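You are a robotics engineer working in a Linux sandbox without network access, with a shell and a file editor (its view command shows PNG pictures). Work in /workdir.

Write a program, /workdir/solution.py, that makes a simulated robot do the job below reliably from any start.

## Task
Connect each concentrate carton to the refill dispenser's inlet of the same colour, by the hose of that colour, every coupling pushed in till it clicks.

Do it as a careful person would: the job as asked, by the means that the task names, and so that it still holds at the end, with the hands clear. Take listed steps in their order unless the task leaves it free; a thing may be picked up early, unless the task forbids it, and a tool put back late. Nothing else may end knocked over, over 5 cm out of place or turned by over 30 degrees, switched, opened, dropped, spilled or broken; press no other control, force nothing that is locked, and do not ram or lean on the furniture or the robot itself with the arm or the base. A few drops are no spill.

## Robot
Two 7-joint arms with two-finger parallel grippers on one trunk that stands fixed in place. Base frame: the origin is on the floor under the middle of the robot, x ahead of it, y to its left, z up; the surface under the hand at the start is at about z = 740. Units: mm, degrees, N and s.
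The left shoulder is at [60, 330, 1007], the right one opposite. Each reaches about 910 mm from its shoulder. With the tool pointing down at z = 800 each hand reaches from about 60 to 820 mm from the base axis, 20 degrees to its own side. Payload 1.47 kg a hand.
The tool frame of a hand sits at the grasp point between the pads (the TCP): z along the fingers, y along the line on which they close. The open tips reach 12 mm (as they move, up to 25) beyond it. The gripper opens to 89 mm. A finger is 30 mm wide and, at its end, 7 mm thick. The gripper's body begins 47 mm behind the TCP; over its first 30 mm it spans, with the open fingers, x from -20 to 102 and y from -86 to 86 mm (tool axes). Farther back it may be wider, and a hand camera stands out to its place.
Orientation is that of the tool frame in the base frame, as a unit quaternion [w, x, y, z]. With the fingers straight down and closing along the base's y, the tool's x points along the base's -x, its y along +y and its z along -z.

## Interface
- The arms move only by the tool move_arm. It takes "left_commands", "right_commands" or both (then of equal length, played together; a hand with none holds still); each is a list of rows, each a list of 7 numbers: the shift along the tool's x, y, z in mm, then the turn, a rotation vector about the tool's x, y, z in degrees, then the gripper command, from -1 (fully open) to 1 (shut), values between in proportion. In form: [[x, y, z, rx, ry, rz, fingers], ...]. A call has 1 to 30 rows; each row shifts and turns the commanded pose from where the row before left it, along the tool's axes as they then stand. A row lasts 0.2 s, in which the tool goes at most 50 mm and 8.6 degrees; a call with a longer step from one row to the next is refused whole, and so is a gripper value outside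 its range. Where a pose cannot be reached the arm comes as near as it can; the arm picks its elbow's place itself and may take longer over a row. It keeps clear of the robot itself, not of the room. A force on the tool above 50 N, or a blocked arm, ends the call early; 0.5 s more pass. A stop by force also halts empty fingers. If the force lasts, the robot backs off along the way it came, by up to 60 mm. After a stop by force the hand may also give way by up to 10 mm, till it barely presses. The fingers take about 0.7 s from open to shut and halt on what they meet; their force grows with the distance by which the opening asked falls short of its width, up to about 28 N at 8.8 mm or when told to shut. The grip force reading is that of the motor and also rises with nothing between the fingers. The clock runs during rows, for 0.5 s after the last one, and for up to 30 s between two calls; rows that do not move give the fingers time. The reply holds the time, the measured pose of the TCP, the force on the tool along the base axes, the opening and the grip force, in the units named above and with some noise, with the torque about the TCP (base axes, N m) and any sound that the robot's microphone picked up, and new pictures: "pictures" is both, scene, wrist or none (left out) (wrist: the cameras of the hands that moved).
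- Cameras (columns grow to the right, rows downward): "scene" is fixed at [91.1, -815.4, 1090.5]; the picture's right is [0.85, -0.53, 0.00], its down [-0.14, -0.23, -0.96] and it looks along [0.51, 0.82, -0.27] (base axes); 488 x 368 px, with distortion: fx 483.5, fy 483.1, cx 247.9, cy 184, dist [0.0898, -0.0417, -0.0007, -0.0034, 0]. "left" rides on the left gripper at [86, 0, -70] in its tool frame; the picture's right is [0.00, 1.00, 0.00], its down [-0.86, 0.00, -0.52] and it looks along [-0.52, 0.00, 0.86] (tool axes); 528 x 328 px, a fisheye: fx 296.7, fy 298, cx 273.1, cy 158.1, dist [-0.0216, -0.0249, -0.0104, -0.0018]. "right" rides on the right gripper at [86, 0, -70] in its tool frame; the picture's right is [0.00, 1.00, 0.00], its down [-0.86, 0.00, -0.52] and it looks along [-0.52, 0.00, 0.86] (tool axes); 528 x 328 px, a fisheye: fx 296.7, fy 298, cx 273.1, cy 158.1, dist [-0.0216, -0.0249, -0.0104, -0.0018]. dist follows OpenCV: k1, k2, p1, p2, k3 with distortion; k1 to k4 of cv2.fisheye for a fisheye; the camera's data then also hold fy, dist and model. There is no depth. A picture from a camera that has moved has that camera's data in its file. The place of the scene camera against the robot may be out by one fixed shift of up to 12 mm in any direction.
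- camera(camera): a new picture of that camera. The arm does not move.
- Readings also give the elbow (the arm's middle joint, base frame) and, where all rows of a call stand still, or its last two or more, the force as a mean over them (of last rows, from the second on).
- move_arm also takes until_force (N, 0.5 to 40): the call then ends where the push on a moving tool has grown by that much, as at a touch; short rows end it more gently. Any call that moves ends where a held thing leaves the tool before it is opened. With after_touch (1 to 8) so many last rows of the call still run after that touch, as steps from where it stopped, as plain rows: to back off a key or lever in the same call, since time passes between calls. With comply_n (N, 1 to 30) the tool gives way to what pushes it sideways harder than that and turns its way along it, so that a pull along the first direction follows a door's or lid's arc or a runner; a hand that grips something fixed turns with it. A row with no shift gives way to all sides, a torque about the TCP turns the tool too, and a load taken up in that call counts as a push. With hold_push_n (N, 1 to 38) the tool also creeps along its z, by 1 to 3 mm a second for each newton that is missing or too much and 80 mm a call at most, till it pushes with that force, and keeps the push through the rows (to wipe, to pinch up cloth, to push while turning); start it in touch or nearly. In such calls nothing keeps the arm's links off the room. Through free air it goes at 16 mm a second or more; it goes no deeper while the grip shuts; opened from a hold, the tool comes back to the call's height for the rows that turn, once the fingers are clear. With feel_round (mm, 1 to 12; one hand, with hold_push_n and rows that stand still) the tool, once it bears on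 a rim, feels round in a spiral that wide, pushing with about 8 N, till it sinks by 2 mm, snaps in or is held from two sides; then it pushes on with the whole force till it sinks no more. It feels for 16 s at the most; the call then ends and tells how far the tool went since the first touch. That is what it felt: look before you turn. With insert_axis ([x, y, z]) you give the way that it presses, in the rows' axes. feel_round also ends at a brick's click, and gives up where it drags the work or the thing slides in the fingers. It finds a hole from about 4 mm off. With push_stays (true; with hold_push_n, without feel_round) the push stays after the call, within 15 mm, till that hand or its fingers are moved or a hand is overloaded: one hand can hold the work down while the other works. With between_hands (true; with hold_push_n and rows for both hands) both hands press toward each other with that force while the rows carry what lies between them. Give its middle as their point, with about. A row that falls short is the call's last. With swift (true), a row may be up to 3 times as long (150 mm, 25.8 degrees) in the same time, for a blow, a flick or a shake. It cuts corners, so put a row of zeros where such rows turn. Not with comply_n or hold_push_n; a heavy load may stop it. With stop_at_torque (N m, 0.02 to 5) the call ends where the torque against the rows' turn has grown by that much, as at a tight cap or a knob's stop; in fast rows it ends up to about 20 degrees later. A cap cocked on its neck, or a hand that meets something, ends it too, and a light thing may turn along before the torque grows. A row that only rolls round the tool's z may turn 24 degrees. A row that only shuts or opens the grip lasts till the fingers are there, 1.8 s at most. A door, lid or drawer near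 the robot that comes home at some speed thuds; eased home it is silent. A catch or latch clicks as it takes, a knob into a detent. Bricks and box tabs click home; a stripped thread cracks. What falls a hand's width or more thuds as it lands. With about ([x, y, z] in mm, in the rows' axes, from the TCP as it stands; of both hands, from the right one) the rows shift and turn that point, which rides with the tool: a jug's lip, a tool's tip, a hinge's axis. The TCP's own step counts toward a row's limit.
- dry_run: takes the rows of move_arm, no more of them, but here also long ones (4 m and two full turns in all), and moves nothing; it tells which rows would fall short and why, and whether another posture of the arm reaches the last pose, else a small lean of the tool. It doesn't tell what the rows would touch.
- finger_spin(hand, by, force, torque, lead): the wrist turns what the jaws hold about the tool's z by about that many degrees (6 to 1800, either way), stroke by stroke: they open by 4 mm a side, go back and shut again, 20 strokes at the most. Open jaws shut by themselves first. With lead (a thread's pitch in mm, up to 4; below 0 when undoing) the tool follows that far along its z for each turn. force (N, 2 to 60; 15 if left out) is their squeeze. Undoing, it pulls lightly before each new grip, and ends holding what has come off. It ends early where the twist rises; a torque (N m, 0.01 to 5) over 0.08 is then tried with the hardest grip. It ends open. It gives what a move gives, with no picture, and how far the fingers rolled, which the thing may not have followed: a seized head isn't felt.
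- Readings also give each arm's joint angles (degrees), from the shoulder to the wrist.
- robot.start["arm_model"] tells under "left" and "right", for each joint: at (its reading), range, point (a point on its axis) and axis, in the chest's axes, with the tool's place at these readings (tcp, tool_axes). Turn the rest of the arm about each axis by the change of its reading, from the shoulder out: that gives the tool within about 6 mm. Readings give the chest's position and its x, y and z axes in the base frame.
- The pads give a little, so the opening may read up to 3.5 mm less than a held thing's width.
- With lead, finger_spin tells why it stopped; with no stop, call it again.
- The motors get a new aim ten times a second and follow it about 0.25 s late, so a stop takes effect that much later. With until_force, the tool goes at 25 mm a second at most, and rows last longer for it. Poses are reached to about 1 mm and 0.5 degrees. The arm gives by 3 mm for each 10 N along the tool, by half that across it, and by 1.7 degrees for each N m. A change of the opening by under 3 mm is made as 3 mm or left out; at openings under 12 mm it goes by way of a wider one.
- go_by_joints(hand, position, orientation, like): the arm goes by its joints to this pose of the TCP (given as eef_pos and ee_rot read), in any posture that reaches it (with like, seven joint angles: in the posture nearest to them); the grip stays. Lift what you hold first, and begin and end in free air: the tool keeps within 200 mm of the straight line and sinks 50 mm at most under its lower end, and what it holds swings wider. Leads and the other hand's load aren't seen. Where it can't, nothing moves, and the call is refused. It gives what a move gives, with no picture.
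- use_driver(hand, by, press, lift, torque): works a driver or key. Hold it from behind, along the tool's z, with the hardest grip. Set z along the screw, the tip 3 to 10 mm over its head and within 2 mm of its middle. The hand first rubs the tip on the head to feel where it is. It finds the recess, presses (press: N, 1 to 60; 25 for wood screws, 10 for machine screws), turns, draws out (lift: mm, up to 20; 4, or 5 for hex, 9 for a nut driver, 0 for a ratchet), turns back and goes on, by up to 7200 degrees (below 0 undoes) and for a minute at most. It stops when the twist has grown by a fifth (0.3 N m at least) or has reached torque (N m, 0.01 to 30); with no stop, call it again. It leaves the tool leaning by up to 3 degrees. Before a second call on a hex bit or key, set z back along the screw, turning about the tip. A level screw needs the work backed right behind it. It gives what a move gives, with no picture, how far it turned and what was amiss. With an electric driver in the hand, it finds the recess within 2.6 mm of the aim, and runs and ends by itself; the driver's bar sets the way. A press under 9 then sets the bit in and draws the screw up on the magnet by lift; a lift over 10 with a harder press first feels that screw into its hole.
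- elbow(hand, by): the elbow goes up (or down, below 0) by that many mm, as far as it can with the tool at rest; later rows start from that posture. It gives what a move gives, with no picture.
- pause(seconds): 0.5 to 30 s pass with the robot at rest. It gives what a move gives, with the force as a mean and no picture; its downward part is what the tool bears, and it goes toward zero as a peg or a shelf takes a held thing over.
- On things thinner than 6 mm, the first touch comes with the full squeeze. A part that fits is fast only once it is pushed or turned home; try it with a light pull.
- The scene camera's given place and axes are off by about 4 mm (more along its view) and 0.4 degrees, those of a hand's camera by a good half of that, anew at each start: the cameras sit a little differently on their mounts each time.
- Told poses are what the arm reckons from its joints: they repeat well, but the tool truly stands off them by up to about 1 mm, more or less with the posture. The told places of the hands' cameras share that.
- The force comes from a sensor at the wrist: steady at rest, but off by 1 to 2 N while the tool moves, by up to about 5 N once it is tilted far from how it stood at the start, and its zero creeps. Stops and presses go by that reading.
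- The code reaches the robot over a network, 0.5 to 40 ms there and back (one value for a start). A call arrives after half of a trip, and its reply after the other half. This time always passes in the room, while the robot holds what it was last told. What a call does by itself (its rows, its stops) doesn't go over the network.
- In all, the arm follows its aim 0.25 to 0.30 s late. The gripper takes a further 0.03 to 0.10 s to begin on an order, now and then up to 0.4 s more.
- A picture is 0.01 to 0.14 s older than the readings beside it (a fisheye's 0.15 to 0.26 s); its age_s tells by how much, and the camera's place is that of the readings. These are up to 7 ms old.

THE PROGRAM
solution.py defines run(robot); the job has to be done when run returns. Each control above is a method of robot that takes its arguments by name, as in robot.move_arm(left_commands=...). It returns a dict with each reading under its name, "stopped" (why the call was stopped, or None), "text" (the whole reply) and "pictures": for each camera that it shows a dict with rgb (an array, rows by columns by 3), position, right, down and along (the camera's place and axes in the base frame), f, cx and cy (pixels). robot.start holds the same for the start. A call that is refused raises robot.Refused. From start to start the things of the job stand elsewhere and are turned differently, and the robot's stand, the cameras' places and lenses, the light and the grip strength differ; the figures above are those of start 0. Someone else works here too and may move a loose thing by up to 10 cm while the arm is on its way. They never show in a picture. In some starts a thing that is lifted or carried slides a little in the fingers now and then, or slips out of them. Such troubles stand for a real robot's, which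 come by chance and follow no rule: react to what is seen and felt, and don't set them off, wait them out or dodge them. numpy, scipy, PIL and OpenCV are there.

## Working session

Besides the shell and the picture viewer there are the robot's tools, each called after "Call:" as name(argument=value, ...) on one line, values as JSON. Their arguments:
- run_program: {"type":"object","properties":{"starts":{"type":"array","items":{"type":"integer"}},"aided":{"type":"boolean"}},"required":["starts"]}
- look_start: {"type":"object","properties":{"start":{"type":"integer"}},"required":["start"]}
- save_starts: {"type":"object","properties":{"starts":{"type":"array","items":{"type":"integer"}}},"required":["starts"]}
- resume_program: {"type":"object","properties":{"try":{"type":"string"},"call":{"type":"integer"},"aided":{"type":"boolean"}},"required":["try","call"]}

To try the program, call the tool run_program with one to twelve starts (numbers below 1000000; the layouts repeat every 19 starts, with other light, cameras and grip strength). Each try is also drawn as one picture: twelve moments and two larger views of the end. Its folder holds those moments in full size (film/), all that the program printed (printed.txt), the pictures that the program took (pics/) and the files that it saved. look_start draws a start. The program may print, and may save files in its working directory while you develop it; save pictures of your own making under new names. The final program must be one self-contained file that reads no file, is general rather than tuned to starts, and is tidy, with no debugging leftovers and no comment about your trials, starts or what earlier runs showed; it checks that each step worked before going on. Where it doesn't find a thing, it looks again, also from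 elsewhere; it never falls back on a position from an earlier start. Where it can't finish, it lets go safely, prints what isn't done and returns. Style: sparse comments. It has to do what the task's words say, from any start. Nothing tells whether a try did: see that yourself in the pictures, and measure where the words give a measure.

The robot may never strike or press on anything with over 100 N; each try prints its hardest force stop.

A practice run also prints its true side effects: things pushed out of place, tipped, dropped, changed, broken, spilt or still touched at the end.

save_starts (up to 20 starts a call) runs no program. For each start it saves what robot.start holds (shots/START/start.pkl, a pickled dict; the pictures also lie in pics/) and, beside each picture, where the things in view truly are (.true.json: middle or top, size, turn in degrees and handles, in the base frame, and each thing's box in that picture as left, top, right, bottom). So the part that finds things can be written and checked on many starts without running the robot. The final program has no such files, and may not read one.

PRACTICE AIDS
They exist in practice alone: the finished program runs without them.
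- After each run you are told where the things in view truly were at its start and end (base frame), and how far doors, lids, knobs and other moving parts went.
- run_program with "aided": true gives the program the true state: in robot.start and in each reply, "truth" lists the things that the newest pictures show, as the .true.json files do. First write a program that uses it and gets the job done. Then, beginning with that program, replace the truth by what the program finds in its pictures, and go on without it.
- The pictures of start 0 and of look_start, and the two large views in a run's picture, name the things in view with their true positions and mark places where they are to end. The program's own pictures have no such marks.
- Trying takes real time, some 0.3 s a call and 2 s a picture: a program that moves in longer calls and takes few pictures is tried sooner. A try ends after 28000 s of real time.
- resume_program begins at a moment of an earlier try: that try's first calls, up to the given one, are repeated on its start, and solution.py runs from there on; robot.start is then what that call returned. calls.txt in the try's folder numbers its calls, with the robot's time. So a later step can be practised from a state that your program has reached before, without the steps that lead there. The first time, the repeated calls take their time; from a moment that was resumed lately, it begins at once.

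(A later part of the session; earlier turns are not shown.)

```bash
cd /workdir; cat src/c_motion.py; cat src/d_job.py; cat ex/harness.py; cat build.sh
```

```text
class Rig:
    """The robot, its newest readings and its two arms."""

    def __init__(self, robot):
        self.robot = robot
        self.state = robot.start
        self.arms = [Arm(self, "right", -1.0), Arm(self, "left", 1.0)]

    def call(self, control, **arguments):
        self.state = getattr(self.robot, control)(**arguments)
        return self.state


class Arm:
    def __init__(self, rig, name, side):
        self.rig, self.name, self.side = rig, name, side
        self.shoulder = np.array([60.0, 330.0 * side, 1007.0])
        self.opening = FULL_OPENING
        self.mount = np.zeros(6)
        self.richness = 1.0

    def reading(self, key):
        return np.array(self.rig.state[f"{self.name}_{key}"], float)

    @property
    def position(self):
        return self.reading("eef_pos")

    @property
    def tool(self):
        return Rotation.from_quat(np.roll(self.reading("ee_rot"), -1)).as_matrix()

    @property
    def width(self):
        return float(self.reading("width"))

    @property
    def force(self):
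        return self.reading("mean force" if f"{self.name}_mean force" in self.rig.state else "ft_force")

    def rows(self, way, step=45.0, turn=8.0):
        """Rows that lead from the present pose through poses of (position, tool axes or None)."""
        position, tool, rows = self.position, self.tool, []
        for goal, goal_tool in way:
            twist = np.zeros(3) if goal_tool is None else Rotation.from_matrix(tool.T @ goal_tool).as_rotvec(True)
            count = max(1, int(np.ceil(max(np.linalg.norm(goal - position) / step, np.linalg.norm(twist) / turn))))
            for _ in range(count):
                rows.append([*(tool.T @ (goal - position) / count), *(twist / count)])
                tool = tool @ Rotation.from_rotvec(twist / count, degrees=True).as_matrix()
            position = goal
        return rows

    def commands(self, rows):
        fingers = 1.0 - 2.0 * self.opening / FULL_OPENING
        return {f"{self.name}_commands": [[*map(float, row), fingers] for row in rows]}

    def play(self, rows, still=0, **options):
        """Runs the rows; false if they were stopped or fell short."""
        rows = list(rows) + [np.zeros(6)] * still
        for first in range(0, len(rows), 30):
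            reply = self.rig.call("move_arm", **self.commands(rows[first:first + 30]), **options)
            if reply["stopped"] or any("out of reach" in key for key in reply):
                return False
        return True

    def move(self, *way, step=45.0, still=0, **options):
        return self.play(self.rows(way, step), still, **options)

    def shift(self, by, step=45.0, still=0, **options):
        return self.move((self.position + by, None), step=step, still=still, **options)

    def settle(self, position, tool, tolerance=0.5):
        for _ in range(3):
            if np.linalg.norm(self.position - position) > tolerance:
                self.move((position, tool), step=10.0, still=2)

    def grip(self, opening):
        self.opening = opening
        self.play([], still=3)

    def reaches(self, way):
        reply = self.rig.robot.dry_run(**self.commands(self.rows(way, 250.0, 45.0)))
        return not any("fall short" in key for key in reply)

    def take_posture(self, joints):
        position = self.position
        try:
            self.rig.call("go_by_joints", hand=self.name, position=position.tolist(), like=list(joints),
                          orientation=np.roll(Rotation.from_matrix(tool_axes()).as_quat(), 1).tolist())
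        except self.rig.robot.Refused:
            return False
        return True

    def look_from(self, position, tool):
        self.move((position, tool), still=1)
        return self.look()

    def look(self):
        picture = self.rig.robot.camera(camera=self.name)["pictures"][self.name]
        return View(picture, self.position, self.tool, self.width, self.mount, self.richness)


TABLE_HEIGHT, ROW_HEIGHT, GRIP_TILT, APPROACH_OPENING = 740.0, 100.0, 12.0, 26.0
GRIP_OFFSET = np.array([-9.9, 0.0, 20.6])  # the TCP in the frame of the coupling it holds
# Outermost points of a nearly shut hand in the tool frame: fingertips, knuckles, palm, camera, front box.
HAND_POINTS = np.array([[x, y * side, z] for side in (-1, 1) for x, y, z in (
    (-15, 20, 25.5), (15, 20, 25.5), (-15, 27, 16), (-8, 66, -40), (8, 66, -40), (-25, 52, -45), (25, 52, -45),
    (105, 18, -60), (-57, 20, -77))])
ELBOW_OUT, ELBOW_IN = (55, -45, -47, 125, -33, 90, -158), (-74, -42, 42, 128, 27, 85, 137)


@dataclass
class Plan:
    arm: Arm
    coupling: Coupling
    socket: Socket
    cost: float


def grip_pose(coupling, table, along=0.0):
    frame = axes(coupling.yaw, coupling.pitch if abs(coupling.pitch) > 6 else 0.0)
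    tool = frame @ tool_axes(0, GRIP_TILT)
    position = coupling.centre + frame @ GRIP_OFFSET + along * heading(coupling.yaw)
    lowest = (position + HAND_POINTS @ tool.T)[:, 2].min()
    return position + UP * max(0.0, table + 0.7 - lowest), tool


def plug_pose(socket, gap):
    frame = axes(socket.yaw)
    return socket.centre + frame @ (GRIP_OFFSET - [NOSE_TIP + gap, 0, 0]), frame @ tool_axes(0, GRIP_TILT)


def stretch(arm, pose):
    """How far the wrist is from the shoulder in this pose, as a share of what the arm manages."""
    position, tool = pose
    return np.linalg.norm(position - 250.0 * tool[:, 2] - arm.shoulder) / 715.0


class Job:
    def __init__(self, robot):
        self.rig = Rig(robot)
        self.table = TABLE_HEIGHT
        self.sockets, self.couplings, self.views = [], [], []
        self.setbacks = dict.fromkeys(COLOURS, 0)

    @property
    def face(self):
        return float(np.median([socket.centre[0] for socket in self.sockets]))

    def park(self, arm):
        position = arm.position
        if position[2] < self.table + 200:
            arm.move((np.array([position[0] - 20, position[1], self.table + 210]), None))
        arm.opening = FULL_OPENING
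        arm.move((np.array([380.0, 420.0 * arm.side, self.table + 290]), tool_axes()))

    def scan_row(self):
        """Calibrates the hand cameras and finds the sockets."""
        views = []
        for arm in self.rig.arms:
            self.park(arm)
        for arm in self.rig.arms:
            own = [arm.look()]
            for y in (270.0, 70.0):
                own.append(arm.look_from(np.array([390.0, y * arm.side, self.table + 210]), tool_axes(0, 28)))
            own.append(arm.look_from(np.array([330.0, 170.0 * arm.side, self.table + 250]), tool_axes(0, -8)))
            arm.mount, arm.richness = calibrate_mount(own), measure_richness(own)
            for view in own:
                view.set_mount(arm.mount)
                view.set_richness(arm.richness)
            views += own
            self.park(arm)
        self.sockets = find_sockets(views, self.table, (440, -520), (820, 520))

    def survey(self):
        """Looks over the table and lists the couplings that lie free."""
        places = [socket.centre[1] for socket in self.sockets]
        middle, self.views = (min(places) + max(places)) / 2, []
        for arm in self.rig.arms:
            for back, aside, tilt in ((230, 270, 0), (100, 250, -8), (100, 80, -8), (230, 70, 0)):
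                position = np.array([self.face - back, middle + aside * arm.side, self.table + 250])
                self.views.append(arm.look_from(position, tool_axes(0, tilt)))
            self.park(arm)
        low, high = (self.face - 350, middle - 480), (self.face - 10, middle + 520)
        self.couplings = []
        for colour in COLOURS:
            wanted = len(self.open_sockets(colour))
            if wanted:
                self.couplings += find_couplings(self.views, colour, self.table, low, high, self.is_free)[:wanted]

    def open_sockets(self, colour):
        return [socket for socket in self.sockets if socket.colour == colour and not socket.plugged]

    def is_free(self, place):
        return all(np.linalg.norm(place - socket.centre + 14 * socket.inward) > 22 for socket in self.sockets)

    def clears_row(self, pose):
        points = pose[0] + HAND_POINTS @ pose[1].T
        low = points[points[:, 2] < self.table + ROW_HEIGHT + 4]
        for socket in self.sockets:
            local = (low - socket.centre) @ axes(socket.yaw)
            if ((np.abs(local[:, 1]) < 50) & (local[:, 0] > -3)).any():
                return False
            if socket.plugged and ((local > [-32, -11, -45]) & (local < [0, 11, 12])).all(axis=1).any():
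                return False
        return True

    def entry(self, views, coupling):
        """Where along a coupling's line the fingers come down most freely, and what that costs."""
        along = np.arange(-100.0, 75.0, 2.5)
        aside = np.concatenate([side * (APPROACH_OPENING / 2 + np.arange(0.0, 14.1, 2.0)) for side in (-1, 1)])
        rise = np.arange(3.0, 66.0, 3.0)
        local = np.stack(np.meshgrid(along, aside, rise, indexing="ij"), axis=-1)
        points = np.r_[coupling.centre[:2], self.table] + local @ axes(coupling.yaw).T
        filled = occupancy(views, points)
        for other in self.couplings:
            if np.linalg.norm(other.centre - coupling.centre) > 12:
                inside = np.abs((points - other.at(7.0)) @ other.axes) < [20, 7, 8]
                filled[inside.all(axis=-1)] = 1.5
        filled[(np.abs(local[..., 1]) > APPROACH_OPENING / 2 + 8.5) & (local[..., 2] < 10)] = 0
        blocked = np.clip(filled - 0.3, 0, None).max(axis=2).sum(axis=1) * 0.1
        options = []
        for start in np.arange(-75.0, 56.0, 2.5):
            if self.clears_row(grip_pose(coupling, self.table, max(start, 0.0))):
                landing = blocked[(along > start - 24) & (along < start + 13)].sum()
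                swept = blocked[(along > min(start, 0) - 20) & (along < max(start, 0) + 10)].sum()
                options.append((4.0 * landing + 0.4 * swept + 0.02 * abs(start) * (1 + (start < 0)), start))
        return min(options, default=(np.inf, 0.0))

    def pairings(self, colour):
        """Which free end goes to which socket, with a cost for moving it toward its twin."""
        ends = [coupling for coupling in self.couplings if coupling.colour == colour]
        sockets = sorted(self.open_sockets(colour), key=lambda socket: socket.centre[1])
        if len(ends) == 1:
            nearest = min(sockets, key=lambda socket: abs(socket.centre[1] - ends[0].centre[1]))
            return [(ends[0], nearest, -2.0 if len(sockets) == 1 else 4.0)]
        ends.sort(key=lambda coupling: coupling.centre[1])
        span = sockets[-1].centre[1] - sockets[0].centre[1] if ends else 0.0
        return [(end, socket, span / 100 + max(0.0, side * (end.centre[1] - socket.centre[1])) / 40)
                for end, socket, side in zip(ends, sockets, (-1, 1))]

    def plans(self):
        plans = []
        for colour in COLOURS:
            for coupling, socket, cost in self.pairings(colour):
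                cost += self.entry(nearest_views(self.views, coupling.centre), coupling)[0] + 3 * self.setbacks[colour]
                for arm in self.rig.arms:
                    far = max(stretch(arm, grip_pose(coupling, self.table)), stretch(arm, plug_pose(socket, -14)))
                    if far < 1.02 and np.isfinite(cost):
                        plans.append(Plan(arm, coupling, socket, cost + far))
        return sorted(plans, key=lambda plan: plan.cost)

    def ready_arm(self, arm, way):
        """From its parking place, gets the arm into a posture in which it can go this way."""
        if arm.reaches(way):
            return True
        postures = (ELBOW_IN, ELBOW_OUT) if arm.reading("joint angles")[6] < 0 else (ELBOW_OUT, ELBOW_IN)
        return any(arm.take_posture(joints) and arm.reaches(way) for joints in postures)

    def measure_socket(self, arm, socket):
        position, tool = plug_pose(socket, 0.0)
        frame = axes(socket.yaw)
        arm.move((position + frame @ [-50, 0, 130], tool))
        views = [arm.look_from(position + frame @ offset, tool)
                 for offset in ([-40, 25, 75], [-15, 0, 50], [-40, -25, 75])]
        seen = fit_socket(views, socket)
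        note("socket", socket.colour, socket.centre, seen and (seen.centre, round(seen.yaw, 1), round(seen.score, 2)))
        if seen:
            socket.centre, socket.yaw = seen.centre, seen.yaw if abs(seen.yaw) > 2.5 else 0.0
        return seen is not None

    def back_up_carton(self, arm, socket):
        """Slides a carton that stands forward back to its rail, so that it can take the push."""
        position, tool = plug_pose(socket, -12.0)
        position = position + UP * 14
        arm.opening = 0.0
        arm.move((position + UP * 60, tool), (position, tool), step=20.0)
        travel = max(self.face - socket.centre[0], 0.0) + 18.0
        arm.move((position + [travel, 0, 0], tool_axes(0, GRIP_TILT)), step=3.0, until_force=18)
        moved = arm.position[0] - position[0] - 5.0
        arm.shift([-12.0, 0, 0])
        arm.shift([0, 0, 60.0])
        arm.grip(FULL_OPENING)
        socket.centre, socket.yaw = socket.centre + [min(moved, self.face - socket.centre[0]), 0, 0], 0.0
        note("backed", moved)

    def ready_socket(self, arm, socket):
        if not self.measure_socket(arm, socket):
            return False
        if socket.centre[0] < self.face - 5 or abs(socket.yaw) > 4:
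            self.back_up_carton(arm, socket)
            return self.measure_socket(arm, socket)
        return True

    def pick_up(self, arm, coupling):
        """Grips a coupling by its body; returns its pose in the tool frame."""
        position, tool = grip_pose(coupling, self.table)
        frame = axes(coupling.yaw)
        arm.move((arm.position + UP * 30, None), (position + UP * 140, tool))
        views = [arm.look_from(position + frame @ offset, tool)
                 for offset in ([0, 0, 130], [-10, 40, 85], [-10, -40, 85], [0, 0, 55])]
        seen = match_coupling(views, coupling.colour, coupling.centre, self.table, coupling.yaw + np.arange(-20, 21, 10))
        cost, start = self.entry(views, seen)
        note("coupling", seen.centre, "ypr", np.array([seen.yaw, seen.pitch, seen.roll]), round(seen.score, 2), "entry", start, round(cost, 1))
        if seen.score < 0.4 or not np.isfinite(cost):
            return None
        position, tool = grip_pose(seen, self.table)
        landing = position + start * heading(seen.yaw)
        arm.opening = APPROACH_OPENING + 7.0 * abs(np.sin(np.radians(2 * seen.roll)))
        arm.move((landing + UP * 65, tool), still=3)
        ok = arm.move((landing, tool), step=4.0, until_force=6)
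        if not ok: note("blocked at", arm.position - landing)
        if start:
            ok = arm.move((position, tool), step=4.0, until_force=6)
            if not ok: note("slide blocked at", arm.position - position)
        if np.linalg.norm(arm.position - position) > 5:
            return None
        arm.settle(position, tool, 0.8)
        arm.grip(0.0)
        if not 16.5 < arm.width < 20.0:
            note("width", arm.width)
            return None
        centre = (seen.centre - arm.position) @ arm.tool * [1, 0, 1]
        return centre, tool_axes(0, GRIP_TILT).T

    def carry(self, arm, way):
        for _ in range(3):
            if arm.move(*way, step=5.0, until_force=7):
                return arm.width > 15
            note("carry stopped", arm.position, arm.force, arm.rig.state["stopped"])
            if arm.width < 15:
                return False
            way = way[-1:]
        return False

    def press_home(self, arm, socket, face_position):
        """Pushes the held coupling's nose in; true once it has clicked."""
        inward, first = socket.inward, None
        rest = arm.force
        for _ in range(45):
            force = arm.force - rest
            push, depth = -force @ inward, (arm.position - face_position) @ inward
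            if first is None and push > 3:
                first = depth
            entered = first is not None and (depth > 4.5 or depth - first > 2.0)
            if push > 38 or depth > 19 or (push > 13 and not entered):
                note("no click: push %.0f depth %.1f first %s" % (push, depth, first))
                return False
            give = 0.08 * (force + push * inward) if entered else 0.0
            arm.shift((2.5 if first is None else 1.8) * inward + give, still=2)
            if arm.rig.state.get("heard"):
                note("heard", arm.rig.state["heard"], "push %.0f first %.1f depth %.1f" % (push, first or 0, (arm.position - face_position) @ inward), force)
                return True
        return False

    def relax(self, arm):
        for _ in range(4):
            force = arm.force
            if np.linalg.norm(force) > 4:
                arm.shift(force * [0.3, 0.12, 0.12], still=2)

    def plug_in(self, arm, socket, hold):
        centre, frame = hold
        tool = axes(socket.yaw) @ frame.T
        at_face = socket.centre - tool @ (centre + NOSE_TIP * frame[:, 0])
        before = at_face - 7 * socket.inward
        height = at_face[2] + 42
        here = arm.position
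        lifted = np.array([min(here[0], self.face - 75), here[1], height])
        over = before - 25 * socket.inward + UP * 42
        if not self.carry(arm, [(here + UP * 25, None), (lifted, None), (over, tool)]):
            return False
        arm.play([], still=1)
        arm.look()
        if not self.carry(arm, [(before + UP * 42, tool), (before, tool)]):
            return False
        for search in (0, 4, 7):
            arm.play([], still=2)
            arm.settle(before, tool)
            if search:
                arm.shift(5 * socket.inward)
                arm.play([], still=5, hold_push_n=10, feel_round=search, insert_axis=(arm.tool.T @ socket.inward).tolist())
                note("felt", arm.position - at_face, arm.rig.state["stopped"], arm.rig.state.get("heard"))
                self.relax(arm)
            if self.press_home(arm, socket, at_face):
                self.relax(arm)
                return True
            self.relax(arm)
            arm.move((before, tool), step=4.0)
        return False

    def let_go(self, arm):
        if arm.opening < APPROACH_OPENING:
            arm.grip(APPROACH_OPENING + 2)
        arm.shift(UP * 55 + [-4.0, 0, 0], step=12.0)

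    def connect(self, plan):
        arm, socket = plan.arm, plan.socket
        if not self.ready_socket(arm, socket):
            return False
        hold = self.pick_up(arm, plan.coupling)
        socket.plugged = hold is not None and self.plug_in(arm, socket, hold)
        self.let_go(arm)
        return socket.plugged

    def work(self):
        self.scan_row()
        for _ in range(16):
            if all(socket.plugged for socket in self.sockets):
                break
            self.survey()
            for plan in self.plans():
                grip, plug = grip_pose(plan.coupling, self.table), plug_pose(plan.socket, -14)
                way = [(plug[0] + [-60, 0, 100], plug[1]), (grip[0] + UP * 130, grip[1]), grip,
                       (plug[0] + [-40, 0, 40], plug[1]), plug]
                if self.ready_arm(plan.arm, way):
                    note("--", len(LOG), plan.arm.name, plan.coupling.colour, plan.coupling.centre, round(plan.coupling.yaw), "to", round(plan.socket.centre[1]), "cost %.1f" % plan.cost)
                    if not self.connect(plan):
                        note("FAILED")
                        self.setbacks[plan.socket.colour] += 1
                    self.park(plan.arm)
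                    break
            else:
                note("no plan", [(c.colour, c.centre, round(c.yaw)) for c in self.couplings])
                break


def run(robot):
    job = Job(robot)
    job.work()
    for socket in job.sockets:
        if not socket.plugged:
            print(f"Not done: the {socket.colour} socket at y = {socket.centre[1]:.0f} mm has no hose.")


# ---- development harness ----
import pickle, time, traceback
LOG = []
class Spy:
    def __init__(s, robot):
        s._r = robot; s.start = robot.start; s.Refused = robot.Refused; LOG.append(('start', {}, robot.start))
    def __getattr__(s, name):
        f = getattr(s._r, name)
        def g(**kw):
            r = f(**kw); LOG.append((name, kw, r)); return r
        return g
_run = run
def run(robot):
    try:
        _run(Spy(robot))
    except Exception:
        print(traceback.format_exc()[-900:])
    finally:
        pickle.dump(LOG, open('log.pkl', 'wb'))
        open('notes.txt', 'w').write('\n'.join(NOTES) + '\n')
NOTES = []
def note(*a):
    with np.printoptions(precision=1, suppress=True):
        NOTES.append(' '.join(str(x) for x in a).replace('np.float64', '').replace('array', ''))
cd /workdir && cat src/[a-z]_*.py ex/harness.py > solution.py && python3 -c "import solution"
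```

```bash
cd /workdir; cat dev.py top.py kin.py; ls runs/010_start0 | head -30; du -sh runs/*; cat runs/010_start0/notes.txt
```

```text
import pickle,json,time,sys,glob
exec(open('/workdir/src/a_core.py').read());exec(open('/workdir/src/b_vision.py').read())
np.set_printoptions(precision=1,suppress=True,linewidth=200)
def q2R(q): return Rotation.from_quat([*q[1:],q[0]]).as_matrix()
PAL=dict(pink=(255,120,190),purple=(150,40,255),blue=(0,120,255),green=(0,220,0),yellow=(255,230,0))
def load(run,ncal=4,only=None):
    L=pickle.load(open(f'/workdir/runs/{run}/log.pkl','rb'));st=L[0][2];V=[]
    for i,(n,k,r) in enumerate(L):
        if 'left_eef_pos' in r: st=r
        if n=='camera' and k['camera']!='scene':
            h=k['camera']
            if only is not None and i not in only and sum(v.hand==h for v in V)>=ncal: continue
            v=View(r['pictures'][h],np.array(st[h+'_eef_pos']),q2R(st[h+'_ee_rot']),st[h+'_width'],np.zeros(6),1.0);v.hand=h;v.call=i;v.truth=r.get('truth');V.append(v)
    for h in('left','right'):
        W=[v for v in V if v.hand==h]
        if not W: continue
        m=calibrate_mount(W[:ncal]);k=measure_richness(W[:ncal])
        for v in W: v.set_mount(m);v.set_richness(k);v.mount=m;v.rich=k
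    return V,L
def mk(v): return np.clip(sum(v.masks[c][...,None]*np.array(PAL[c]) for c in PAL),0,255).astype(np.uint8)
def draw(v,cs=(),ss=(),S=1,gamma=.7):
    im=np.ascontiguousarray((255*(v.rgb/255)**gamma*(0.6+0.4*v.clear[...,None])).astype(np.uint8));im=cv2.resize(im,None,fx=S,fy=S,interpolation=cv2.INTER_CUBIC)
    def dot(P,col):
        for u in (v.project(P)+.5)*S-.5:
            if np.abs(u).max()<1e4: cv2.circle(im,(int(round(u[0])),int(round(u[1]))),0 if S<2 else 1,col,-1)
    for c in cs:
        rim,_=outline((v.origin-c.centre)@c.axes);dot(c.centre+rim@c.axes.T,(255,0,0));dot(c.at(NOSE_TIP)[None],(0,0,255))
    for s in ss:
        for r in(DISC_RADIUS,HOLE_RADIUS): dot(s.centre+ring(r,20)@axes(s.yaw).T,(255,0,0))
    return im
def save(ims,cols,name='v/a.png'):
    ims=list(ims)
    while len(ims)%cols: ims.append(np.zeros_like(ims[0]))
    cv2.imwrite('/workdir/'+name,np.vstack([np.hstack(ims[i:i+cols]) for i in range(0,len(ims),cols)])[...,::-1])
from dev import *
# top.py run [max] : top-down mosaics of each survey
def top(W,face,mid,res=1.6,z=752):
    X,Y=np.meshgrid(np.arange(face+15,face-330,-res),np.arange(mid+410,mid-400,-res),indexing='ij');P=np.stack([X,Y,X*0+z],-1)
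    best=np.full(X.shape,1e9);im=np.zeros(X.shape+(3,))
    for v in W:
        uv=v.project(P);d=np.linalg.norm(P-v.origin-[110,0,0],axis=-1)+1e6*(sample(v.clear,uv)<.99)
        m=d<best;im[m]=sample(v.rgb,uv)[m];best=np.minimum(best,d)
    return (255*(im/255)**.75).astype(np.uint8)
if __name__=='__main__':
    run=sys.argv[1];L=pickle.load(open(f'runs/{run}/log.pkl','rb'));G=[];last=-99
    for i,(n,k,r) in enumerate(L):
        if 'left_eef_pos' in r: st=r
        if n=='camera' and k['camera']!='scene' and i>18:
            h=k['camera']
            if abs(st[h+'_eef_pos'][2]-990)<4:
                if i-last>8: G.append([])
                last=i;v=View(r['pictures'][h],np.array(st[h+'_eef_pos']),q2R(st[h+'_ee_rot']),st[h+'_width'],np.zeros(6),1.0);v.call=i;G[-1].append(v)
    face=max(v.tcp[0] for v in G[0])+100;mid=np.mean([v.tcp[1] for v in G[0]])
    T=[]
    for W in G[:int(sys.argv[2]) if len(sys.argv)>2 else 12]:
        im=top(W,face,mid);cv2.putText(im,str(W[-1].call),(3,205),0,.5,(255,0,0));T.append(im)
    save(T,3)
import numpy as np, pickle
from scipy.spatial.transform import Rotation as Rot
def toolR(yaw=0,tilt=0):
    return Rot.from_euler('yz',[-tilt,yaw],degrees=True).as_matrix()@np.diag([-1.,1,-1])
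def rod(a,t):
    K=np.array([[0,-a[2],a[1]],[a[2],0,-a[0]],[-a[1],a[0],0]]); return np.eye(3)+np.sin(t)*K+(1-np.cos(t))*K@K
class Kin:
    def __init__(s,m,chest):
        s.at=np.array(m['at']);s.lim=np.array(m['range']);s.pt=np.array(m['point'])+chest;s.ax=np.array(m['axis']);s.ax/=np.linalg.norm(s.ax,axis=1)[:,None]
        s.tcp=np.array(m['tcp'])+chest;s.R=np.array(m['tool_axes']).T
    def fk(s,q):
        R=np.eye(3);t=np.zeros(3);P=[];A=[]
        for p,a,d in zip(s.pt,s.ax,np.radians(q-s.at)):
            P.append(R@p+t);A.append(R@a);Q=rod(a,d);t=t+R@(p-Q@p);R=R@Q
        return R@s.tcp+t,R@s.R,np.array(P),np.array(A)
    def ik(s,p,R,q,n=60,m=4):
        q=np.array(q,float)
        for _ in range(n):
            c,C,P,A=s.fk(q);e=np.r_[(p-c)/300,Rot.from_matrix(R@C.T).as_rotvec()]
            if np.linalg.norm(e)<2e-3: return q
            J=np.vstack([np.cross(A,c-P).T/300,A.T])
            room=np.minimum(q-s.lim[:,0],s.lim[:,1]-q)-m
            W=np.clip(room/25,0.02,1)
            d=W*(J.T@np.linalg.solve((J*W)@J.T+1e-3*np.eye(6),e))
            q=np.clip(q+np.degrees(d)*min(1,0.3/np.abs(d).max()),s.lim[:,0]+m,s.lim[:,1]-m)
        return None
if __name__=='__main__':
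    d=pickle.load(open('shots/1/start.pkl','rb'));ch=np.array(d['chest position'])
    K={h:Kin(d['arm_model'][h],ch) for h in('left','right')}
    for h in K:
        print(h,np.round(K[h].fk(np.zeros(7))[0]),np.round(K[h].fk(np.zeros(7))[2]).tolist(),np.round(K[h].fk(np.zeros(7))[3],2).tolist())
    k=K['right'];q0=np.array(d['right_joint angles'])
    for x in (526,626,676):
      for tilt in (12,20):
        q=q0;last=None
        for y in range(-200,400,10):
            q=k.ik(np.array([x,y,800.]),toolR(0,tilt),q)
            if q is None:break
            last=(y,np.round(q))
        print(x,tilt,last)
    for y in (-400,-300,-200,-100,0,100):
        q=k.ik(np.array([500,y,770.]),toolR(-20,12),q0);last=None
        for yaw in range(-20,150,5):
            if q is None:break
            q=k.ik(np.array([500,y,770.]),toolR(yaw,12),q)
            if q is not None:last=(yaw,np.round(q),np.round(k.fk(q)[2][3]))
        print(y,last)
calls.txt
film
film.png
log.pkl
notes.txt
pics
printed.txt
solution.py
13M	runs/002_start0
16M	runs/003_start0
7.3M	runs/004_start0
15M	runs/005_start0
15M	runs/008_start1
15M	runs/008_start11
15M	runs/008_start15
15M	runs/008_start26
15M	runs/008_start37
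15M	runs/008_start7
7.6M	runs/009_start7
203M	runs/010_start0
205M	runs/010_start15
191M	runs/010_start7
24M	runs/011_start0
-- 38 left pink [570.8 -25.1 749.2] -7 to 56 cost 1.6
socket pink [650.  56. 780.] (([644. ,  56.4, 783.7]), (-0.6), np.float32(1.0))
backed 7.194788248148484
socket pink [650.   56.4 783.7] (([647.3,  55.6, 782.2]), (-0.1), np.float32(1.0))
coupling [575.5 -25.1 744. ] ypr [-6.4  5.5 -2.5] 0.94 entry 0.0 0.0
no click: push 38 depth 11.6 first 7.8727373914070995
felt [10.6  5.8 -8.4] None None
no click: push 32 depth 21.7 first 10.772737391407077
felt [21.3  4.8  3.2] None None
no click: push 0 depth 20.9 first None
FAILED
-- 161 right yellow [ 591.6 -245.5  749.4] 6 to -355 cost 2.4
socket yellow [ 650. -355.  780.] (([ 647.2, -355.9,  781.7]), (0.0), np.float32(1.0))
coupling [ 591.8 -245.6  748.7] ypr [6.4 2.3 1.4] 1.0 entry 0.0 0.0
heard snap push 24 first 6.4 depth 16.9 [-24.    1.5   4.3]
-- 231 right yellow [ 585.7 -169.2  750.6] 31 to -184 cost -1.2
socket yellow [ 650. -184.  780.] (([ 652.3, -185.7,  778. ]), (-0.2), np.float32(1.0))
coupling [ 587.8 -168.1  747.6] ypr [31.2  4.3  2.8] 1.0 entry 0.0 0.0
heard snap push 16 first 3.1 depth 11.5 [-15.7   0.3   3.9]
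-- 296 right green [ 513.7 -290.1  748.6] 7 to -106 cost 2.4
socket green [ 650. -106.  780.] (([ 650.1, -105.9,  780.2]), (0.3), np.float32(1.0))
coupling [ 514. -290.  749.] ypr [7.4 2.  0.9] 0.78 entry 0.0 0.0
heard snap push 27 first 3.4 depth 13.3 [-26.8  -2.3   7.1]
-- 362 right green [ 617.2 -279.1  747.4] -19 to -265 cost -1.1
socket green [ 650. -265.  780.] (([ 657.3, -266.5,  773.8]), (-0.1), np.float32(1.0))
coupling [ 617.4 -278.9  746.6] ypr [-19.1   1.4   3. ] 0.93 entry -17.5 1.4
no click: push 16 depth -4.6 first -4.743002332617607
felt [ 1.5 -6.7  4.6] stopped in row 5 (right hand): it sank and bears again, or is held from two sides; the commanded pose is now the measured one None
no click: push 17 depth 1.7 first 1.3569976673824158
felt [ 1.6 -4.   3.8] stopped in row 5 (right hand): it sank and bears again, or is held from two sides; the commanded pose is now the measured one None
no click: push 15 depth 2.0 first 0.9569976673824385
FAILED
-- 442 right green [ 623.2 -261.9  748.1] -16 to -266 cost 1.8
socket green [ 657.3 -266.5  773.8] (([ 650. , -268.3,  779.1]), (-0.0), np.float32(1.0))
coupling [ 622.9 -261.4  747.8] ypr [-14.7   5.4   9.8] 0.91 entry 0.0 0.0
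heard snap push 30 first 3.3 depth 15.2 [-29.8   0.9   7.4]
-- 512 left purple [534.6 134.4 748.4] 2 to 236 cost 3.7
socket purple [650. 236. 780.] (([649.6, 234.3, 779.2]), (-0.0), np.float32(1.0))
coupling [535.1 135.  748.4] ypr [2.4 3.5 0.4] 0.46 entry 0.0 0.0
heard snap push 23 first 3.7 depth 14.9 [-22.8   4.1   3.7]
-- 580 right purple [559.4  46.4 749.7] -30 to -64 cost -1.2
socket purple [650. -64. 780.] (([657. , -66.8, 773.6]), (-0.4), np.float32(1.0))
coupling [559.8  44.6 748.4] ypr [-30.2  -0.5  -2.5] 0.59 entry -5.0 0.4
carry stopped [585.  -64.7 832.3] [-2.6  0.3 -0.4] stopped in row 3 (right hand): the force on the tool changed by as much as was asked; the commanded pose now lies on the row's line, as far along as the tool got
carry stopped [586.5 -62.9 819.4] [-4.   0.4 -0.6] stopped in row 4 (right hand): the force on the tool changed by as much as was asked; the commanded pose now lies on the row's line, as far along as the tool got
carry stopped [588.  -62.6 811.8] [-2.6  0.2 -0.2] stopped in row 4 (right hand): the force on the tool changed by as much as was asked; the commanded pose now lies on the row's line, as far along as the tool got
FAILED
-- 631 left blue [496.5 154.4 747.7] -28 to 146 cost 4.2
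socket blue [650. 146. 780.] (([653.1, 145.3, 776.2]), (0.4), np.float32(1.0))
coupling [497.3 154.6 749. ] ypr [-28.1   2.    0.3] 0.32 entry 12.5 0.7
FAILED
-- 669 left blue [496.9 154.7 749.2] -29 to 145 cost 7.2
socket blue [653.1 145.3 776.2] (([661.2, 145.7, 769.6]), (-0.6), np.float32(1.0))
coupling [498.7 154.1 746.8] ypr [-28.7   1.9  -2.2] 0.34 entry 12.5 0.6
FAILED
-- 707 right pink [ 578.9 -139.4  747.4] -37 to -25 cost 7.8
socket pink [650. -25. 780.] (([648.5, -26.1, 780.5]), (-0.0), np.float32(1.0))
coupling [ 576.6 -139.3  749.2] ypr [-37.9   0.3  -0.9] 0.94 entry 12.5 0.5
heard snap push 19 first 3.8 depth 14.4 [-19.1  -5.1   4. ]
-- 779 right blue [471.3  99.2 750.2] -22 to -145 cost 10.2
socket blue [ 650. -145.  780.] (([ 648.1, -146.2,  780.7]), (-0.2), np.float32(1.0))
coupling [472.2  97.9 747.9] ypr [-20.7   3.    4.6] 0.18 entry 15.0 0.7
FAILED
-- 817 left pink [612.4 -70.3 744.3] -20 to 56 cost 11.8
socket pink [647.3  55.6 782.2] (([658.5,  53.8, 772. ]), (0.3), np.float32(1.0))
coupling [609.7 -68.9 749.5] ypr [-19.4   2.4   0.9] 0.96 entry -35.0 17.0
blocked at [ 0.7 -0.7 12.2]
slide blocked at [-12.8   1.    3.9]
FAILED
-- 858 left blue [496.2 154.6 747.2] -29 to 146 cost 13.2
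socket blue [661.2 145.7 769.6] (([652. , 144.8, 776.9]), (0.0), np.float32(1.0))
coupling [497.6 154.7 748.2] ypr [-28.8  -0.1  -2. ] 0.33 entry 12.5 0.7
FAILED
-- 896 left blue [496.3 154.7 749.5] -29 to 145 cost 16.2
socket blue [652.  144.8 776.9] (([648.5, 144.3, 780.8]), (0.3), np.float32(1.0))
coupling [498.1 154.  747.3] ypr [-29.1   1.1  -2.8] 0.33 entry 12.5 0.6
FAILED
-- 934 left blue [496.  153.5 751.1] -28 to 144 cost 19.2
socket blue [648.5 144.3 780.8] (([659.1, 144.7, 770.6]), (-0.5), np.float32(1.0))
coupling [498.5 153.9 747.3] ypr [-28.2   1.4  -0.5] 0.34 entry 12.5 0.6
FAILED
```

View /workdir/start0/pics/000_scene.png

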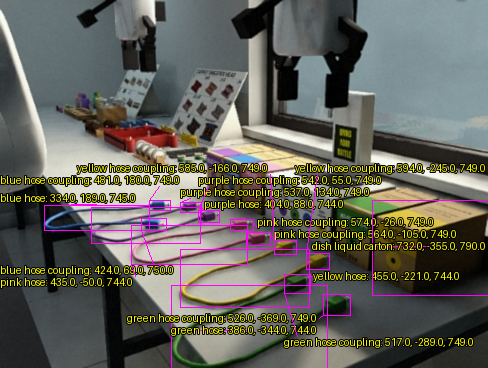

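```bash
cd /workdir; python3 top.py 010_start0 12; cp v/a.png v/t0.png; python3 top.py 010_start7 12; cp v/a.png v/t7.png; cat runs/010_start7/notes.txt | cut -c1-160 | grep -v "^socket"
```

```text
-- 38 right yellow [ 605.7 -137.3  748.4] -28 to -253 cost 2.5
coupling [ 606.  -136.9  748.7] ypr [-29.1   1.   -0.3] 0.99 entry 0.0 0.0
heard snap push 22 first 10.1 depth 19.7 [-22.3  -1.2   3.8]
-- 106 right yellow [658.1 -75.5 746.7] 26 to -85 cost -1.1
coupling [656.6 -74.7 748.8] ypr [25.3  3.8 -0.3] 1.0 entry -10.0 0.5
heard snap push 20 first 6.3 depth 15.9 [-19.9  -3.7   2.4]
-- 174 left pink [609.5  23.  751.2] 1 to 74 cost 2.9
coupling [612.2  23.2 746.9] ypr [ 0.9  4.7 -1.4] 1.0 entry 0.0 0.0
heard snap push 18 first 4.1 depth 13.0 [-18.3   4.9   3.3]
-- 239 left blue [640.  242.7 748.6] 6 to -46 cost 3.8
coupling [641.4 244.  748.2] ypr [ 5.6  2.4 -0.7] 0.99 entry 0.0 0.0
carry stopped [651.5 -45.5 829.2] [ 0.3 -0.1 -1.2] None
carry stopped [654.  -44.2 824.7] [ 0.5 -0.2 -1.1] None
carry stopped [657.1 -41.8 820.8] [ 0.3 -0.1 -1.4] None
FAILED
-- 289 right green [ 579.7 -304.9  748.4] -24 to -166 cost 5.9
coupling [ 579.  -303.8  750.3] ypr [-23.6   0.6   1.3] 0.97 entry 0.0 0.0
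no click: push 38 depth 10.0 first 7.384735535993173
felt [17.2 -0.1 -4.4] stopped in row 5 (right hand): it sank and bears again, or is held from two sides; the commanded pose is now the measured one None
no click: push 19 depth 19.1 first 16.884735535993173
felt [16.3 -4.   4.4] None None
heard snap push 17 first 15.7 depth 21.0 [-17.1   1.2  -1.5]
-- 395 right green [ 648.7 -170.1  750.7] -15 to -7 cost -0.2
coupling [ 650.9 -170.4  747.4] ypr [-16.5   3.3  -2.1] 0.78 entry 0.0 2.5
carry stopped [ 637.  -167.8  801.5] [-2.3  0.6 -4.8] stopped in row 9 (right hand): the force on the tool changed by as much as was asked; the commanded pose n
carry stopped [ 637.8 -128.4  809.9] [-0.5 -1.7 -5.9] stopped in row 11 (right hand): the force on the tool changed by as much as was asked; the commanded pose 
carry stopped [ 637.8 -127.   810.6] [-0.8 -3.4 -5.9] stopped in row 4 (right hand): the force on the tool changed by as much as was asked; the commanded pose n
FAILED
-- 441 left purple [658.2  75.2 750.4] 7 to 32 cost 6.5
coupling [658.8  75.8 750.6] ypr [5.6 4.  0.4] 0.65 entry -22.5 1.2
carry stopped [647.9  75.  787.2] [-0.4 -0.2 -3.4] stopped in row 6 (left hand): the force on the tool changed by as much as was asked; the commanded pose now l
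carry stopped [645.7  72.6 787.8] [-1.8 -1.4 -4.7] stopped in row 4 (left hand): the force on the tool changed by as much as was asked; the commanded pose now l
carry stopped [646.1  73.  788. ] [-0.9 -1.7 -5.3] stopped in row 3 (left hand): the force on the tool changed by as much as was asked; the commanded pose now l
FAILED
-- 487 left pink [656.5 116.1 749.7] -5 to 152 cost 2.2
coupling [656.5 116.7 749.6] ypr [-3.8  1.3  1.1] 0.99 entry 25.0 6.0
heard snap push 15 first 3.8 depth 13.2 [-15.4   2.8   3.5]
-- 554 left blue [606.4 217.9 748.5] 38 to 242 cost 6.7
coupling [607.5 217.8 748.9] ypr [39.8  2.6  3. ] 0.99 entry 0.0 0.0
heard snap push 22 first 4.3 depth 15.7 [-21.6   3.3   2.4]
-- 621 right blue [653.4 -12.5 750.6] -32 to -48 cost 1.9
coupling [653.5 -11.1 749.5] ypr [-33.2  -3.2  -1.8] 0.98 entry -7.5 0.3
no click: push 39 depth 18.6 first 7.397309051291245
felt [16.2  0.8 -1.8] stopped in row 5 (right hand): it sank and bears again, or is held from two sides; the commanded pose is now the measured one None
no click: push 39 depth 18.8 first 16.197309051291313
felt [17.1  0.9 -1.5] stopped in row 5 (right hand): it sank and bears again, or is held from two sides; the commanded pose is now the measured one None
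no click: push 39 depth 18.6 first 16.997309051291268
FAILED
-- 741 left purple [621.6 149.9 747.8] 4 to 332 cost 6.8
coupling [619.3 150.2 751.2] ypr [ 3.8  6.1 -0.4] 0.64 entry 0.0 0.0
carry stopped [612.9 204.8 843.1] [-0.7 -1.9 -4.9] stopped in row 29 (left hand): the force on the tool changed by as much as was asked; the commanded pose now 
carry stopped [644.9 332.  841.9] [-3.1 -0.9 -4. ] stopped in row 7 (left hand): the force on the tool changed by as much as was asked; the commanded pose now l
carry stopped [649.1 331.7 821. ] [-3.6 -1.6 -4. ] stopped in row 7 (left hand): the force on the tool changed by as much as was asked; the commanded pose now l
carry stopped [649.4 331.3 820.7] [-4.  -1.2 -3.4] stopped in row 3 (left hand): the force on the tool changed by as much as was asked; the commanded pose now l
FAILED
-- 790 left blue [626.9  99.7 749. ] -39 to -46 cost 8.0
coupling [626.2 101.  749.5] ypr [-39.8   2.4  -3.6] 0.92 entry -50.0 3.2
carry stopped [619.6 107.  840.3] [ 0.4  0.8 -5.7] stopped in row 16 (left hand): the force on the tool changed by as much as was asked; the commanded pose now 
carry stopped [624.3  65.3 839.8] [ 0.4  5.3 -5.3] stopped in row 12 (left hand): the force on the tool changed by as much as was asked; the commanded pose now 
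carry stopped [628.   52.5 838.1] [-0.4  5.9 -4.6] stopped in row 6 (left hand): the force on the tool changed by as much as was asked; the commanded pose now l
FAILED
-- 838 right green [ 663.6 -130.7  749.8] -24 to -5 cost 9.7
coupling [ 664.9 -129.3  748. ] ypr [-22.1   3.9   1.5] 0.98 entry 0.0 inf
FAILED
-- 876 right green [ 663.6 -131.1  749.7] -24 to -6 cost 12.6
coupling [ 663.5 -128.6  750. ] ypr [-22.3   3.9   1.2] 0.98 entry 0.0 inf
FAILED
-- 914 left purple [653.3 344.2 786.3] 32 to 334 cost 20.5
FAILED
-- 942 left purple [652.5 343.6 787.6] 32 to 334 cost 23.5
FAILED
```

View /workdir/v/t0.png

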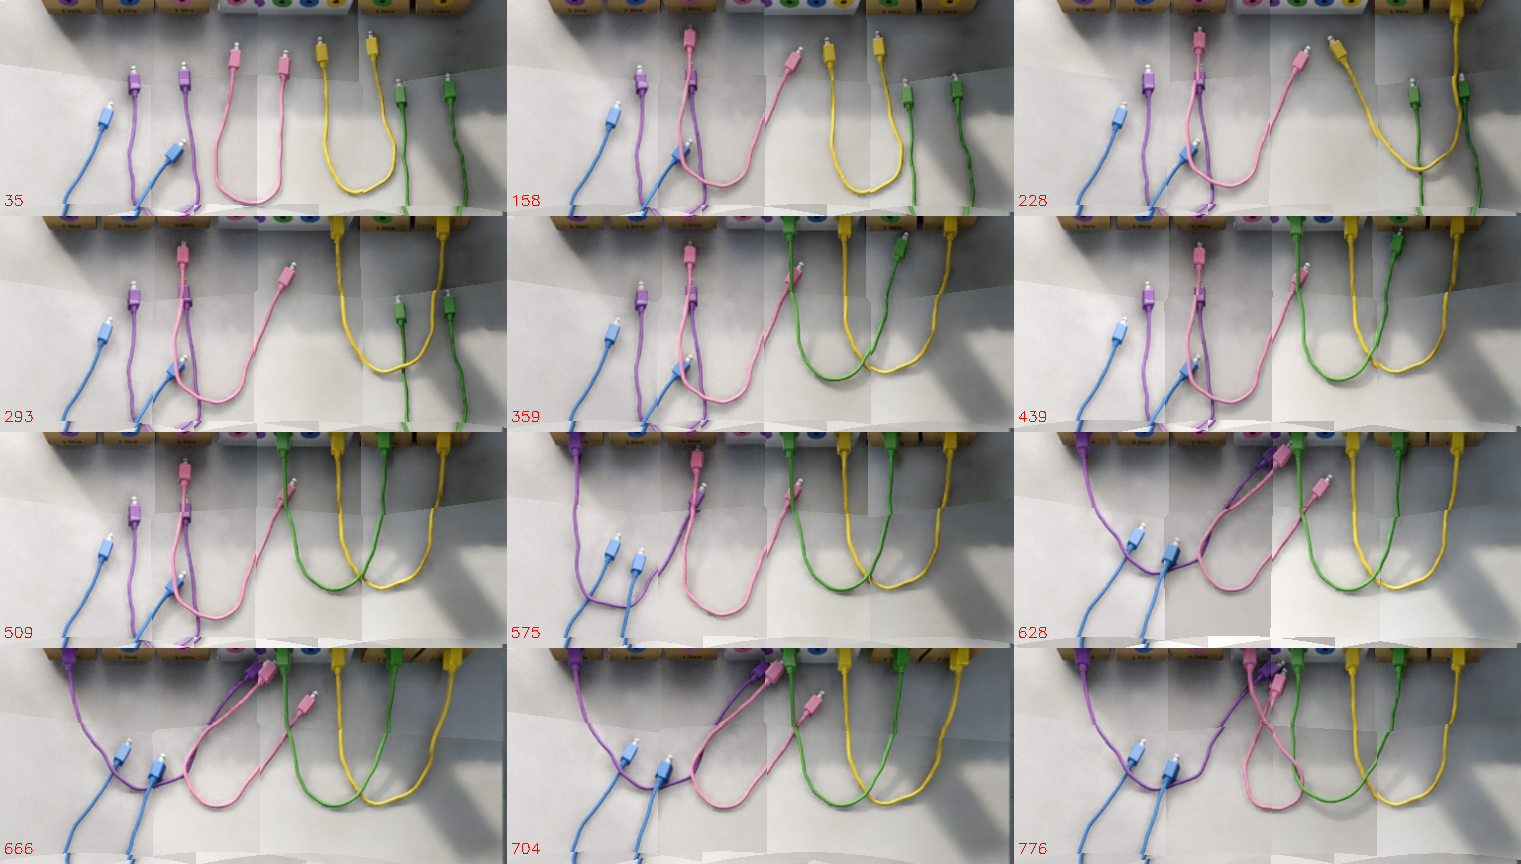

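View /workdir/v/t7.png

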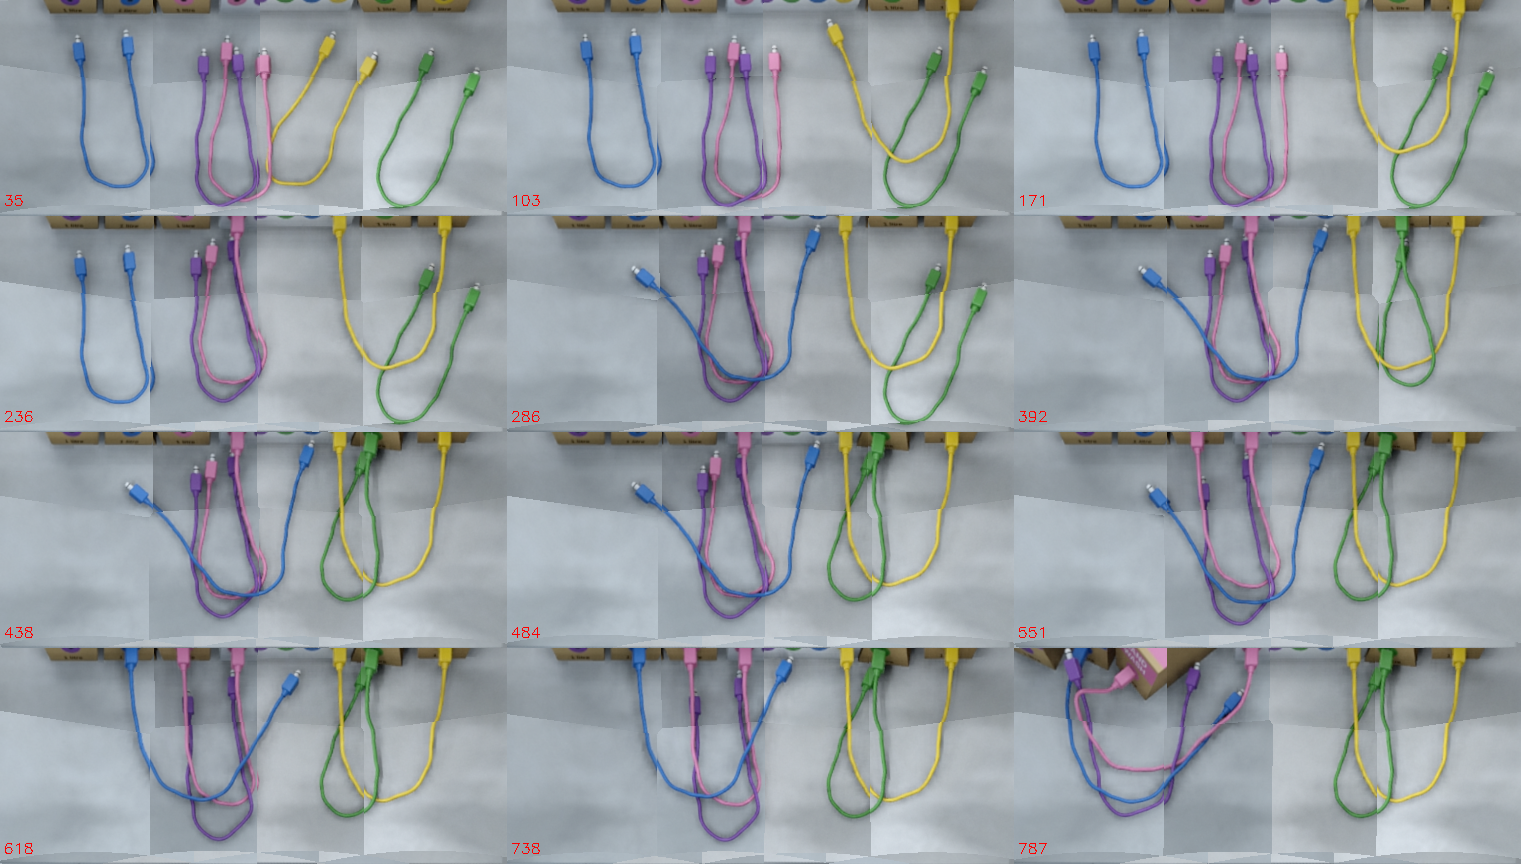

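```bash
cd /workdir; python3 top.py 010_start15 12; cat runs/010_start15/notes.txt | cut -c1-110 | grep -v "^socket" | head -60
```

```text
-- 38 left pink [506.9  58.9 748.9] -14 to 155 cost 1.4
coupling [506.1  58.5 748.7] ypr [-14.3   2.1   2.5] 1.0 entry -5.0 0.2
heard snap push 19 first 6.5 depth 17.5 [-18.6   1.    3.7]
-- 108 right green [ 438.  -227.6  748.7] -39 to -4 cost 2.3
coupling [ 440.  -226.8  747.6] ypr [-39.1   0.8  -2.3] 0.98 entry 0.0 0.0
no click: push 15 depth -3.8 first -3.9750203662650847
felt [2.5 0.2 6. ] stopped in row 5 (right hand): it sank and bears again, or is held from two sides; the comm
heard snap push 33 first 0.9 depth 14.5 [-33.1  -3.9   6.4]
-- 193 right green [ 400.  -268.4  747.9] -64 to -163 cost -1.4
coupling [ 402.1 -267.5  747.3] ypr [-65.    0.6  -1.9] 0.99 entry 0.0 0.0
heard snap push 19 first 3.9 depth 14.8 [-19.   -1.    4.4]
-- 263 right yellow [454.1 -65.4 748.9] -36 to -256 cost 3.2
backed 10.04955038991784
coupling [453.8 -64.1 749.5] ypr [-35.3  -1.   -0.3] 1.0 entry 17.5 1.0
no click: push 16 depth 2.1 first 1.7834011129806353
felt [ 8.5 -1.2  2.4] stopped in row 5 (right hand): it sank and bears again, or is held from two sides; the c
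no click: push 39 depth 16.1 first 8.569446765007084
felt [12.3 -9.9  5.7] None None
no click: push 36 depth 19.4 first 13.50295912806651
FAILED
-- 396 left pink [486.8  -9.3 745.7] -28 to 77 cost -0.7
coupling [487.9 -11.  746. ] ypr [-28.3   1.6  -2.7] 0.77 entry -67.5 6.2
carry stopped [476.8  -6.2 798.1] [-7.   0.8 -1.7] stopped in row 9 (left hand): the force on the tool changed
carry stopped [478.9  17.7 816.6] [-3.3 -1.4  0.1] stopped in row 9 (left hand): the force on the tool changed
no click: push 38 depth 12.0 first 3.221818942594723
felt [ 9.8 -0.5 -0.4] None None
no click: push 39 depth 13.0 first 9.721818942594723
felt [11.1  1.8 -0.1] stopped in row 5 (left hand): it sank and bears again, or is held from two sides; the co
no click: push 38 depth 12.3 first 11.021818942594678
FAILED
-- 526 left pink [478.7 -23.4 746.6] -34 to 74 cost 1.7
coupling [479.7 -24.4 747.3] ypr [-35.9   2.5  -2.4] 0.64 entry 0.0 0.0
carry stopped [483.2  66.3 842. ] [ 0.6 -5.3 -2.4] stopped in row 5 (left hand): the force on the tool changed
carry stopped [482.7  67.5 842.4] [ 0.7 -5.5 -2.3] stopped in row 3 (left hand): the force on the tool changed
carry stopped [482.9  68.3 841.9] [ 0.9 -6.  -2.4] stopped in row 2 (left hand): the force on the tool changed
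FAILED
-- 573 left purple [416.5 247.9 750.3] 40 to 338 cost 3.6
backed 11.133249033442212
coupling [416.4 249.4 750.6] ypr [40.2  6.3  0.6] 0.91 entry 0.0 0.0
heard snap push 21 first 3.8 depth 13.8 [-21.1   2.8   2.1]
-- 655 left purple [451.8 238.  753. ] -76 to 38 cost -0.7
coupling [449.6 236.6 751.4] ypr [-74.3 -11.7   9.2] 1.0 entry 0.0 0.0
heard snap push 28 first 3.8 depth 15.1 [-28.1   2.8   4.5]
-- 727 left blue [467.8 336.3 750.3] -14 to -43 cost 5.3
coupling [467.3 336.6 749.6] ypr [-13.2   2.3   2.5] 0.87 entry -22.5 2.1
no click: push 16 depth -3.3 first -3.461626790884452
felt [ 4.5 -1.5  4.9] stopped in row 5 (left hand): it sank and bears again, or is held from two sides; the co
no click: push 38 depth 7.2 first 4.438373209115639
felt [ 4.2 -0.6  4.6] stopped in row 5 (left hand): it sank and bears again, or is held from two sides; the co
no click: push 39 depth 7.6 first 4.338373209115616
FAILED
-- 844 right yellow [ 490.1 -273.7  746.7] -33 to -259 cost 20.1
backed -0.6389188283179692
coupling [ 489.8 -273.5  748.7] ypr [-33.8   1.5   0.6] 0.92 entry -37.5 13.0
blocked at [ 1.  -0.7 26.4]
slide blocked at [-27.1  19.9  23.1]
FAILED
-- 897 left pink [513.  -35.8 747.1] -33 to 76 cost 11.8
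coupling [514.1 -36.2 747.2] ypr [-31.2   3.3  -1.7] 0.75 entry -60.0 3.9
slide blocked at [-34.   18.2  -0.6]
```

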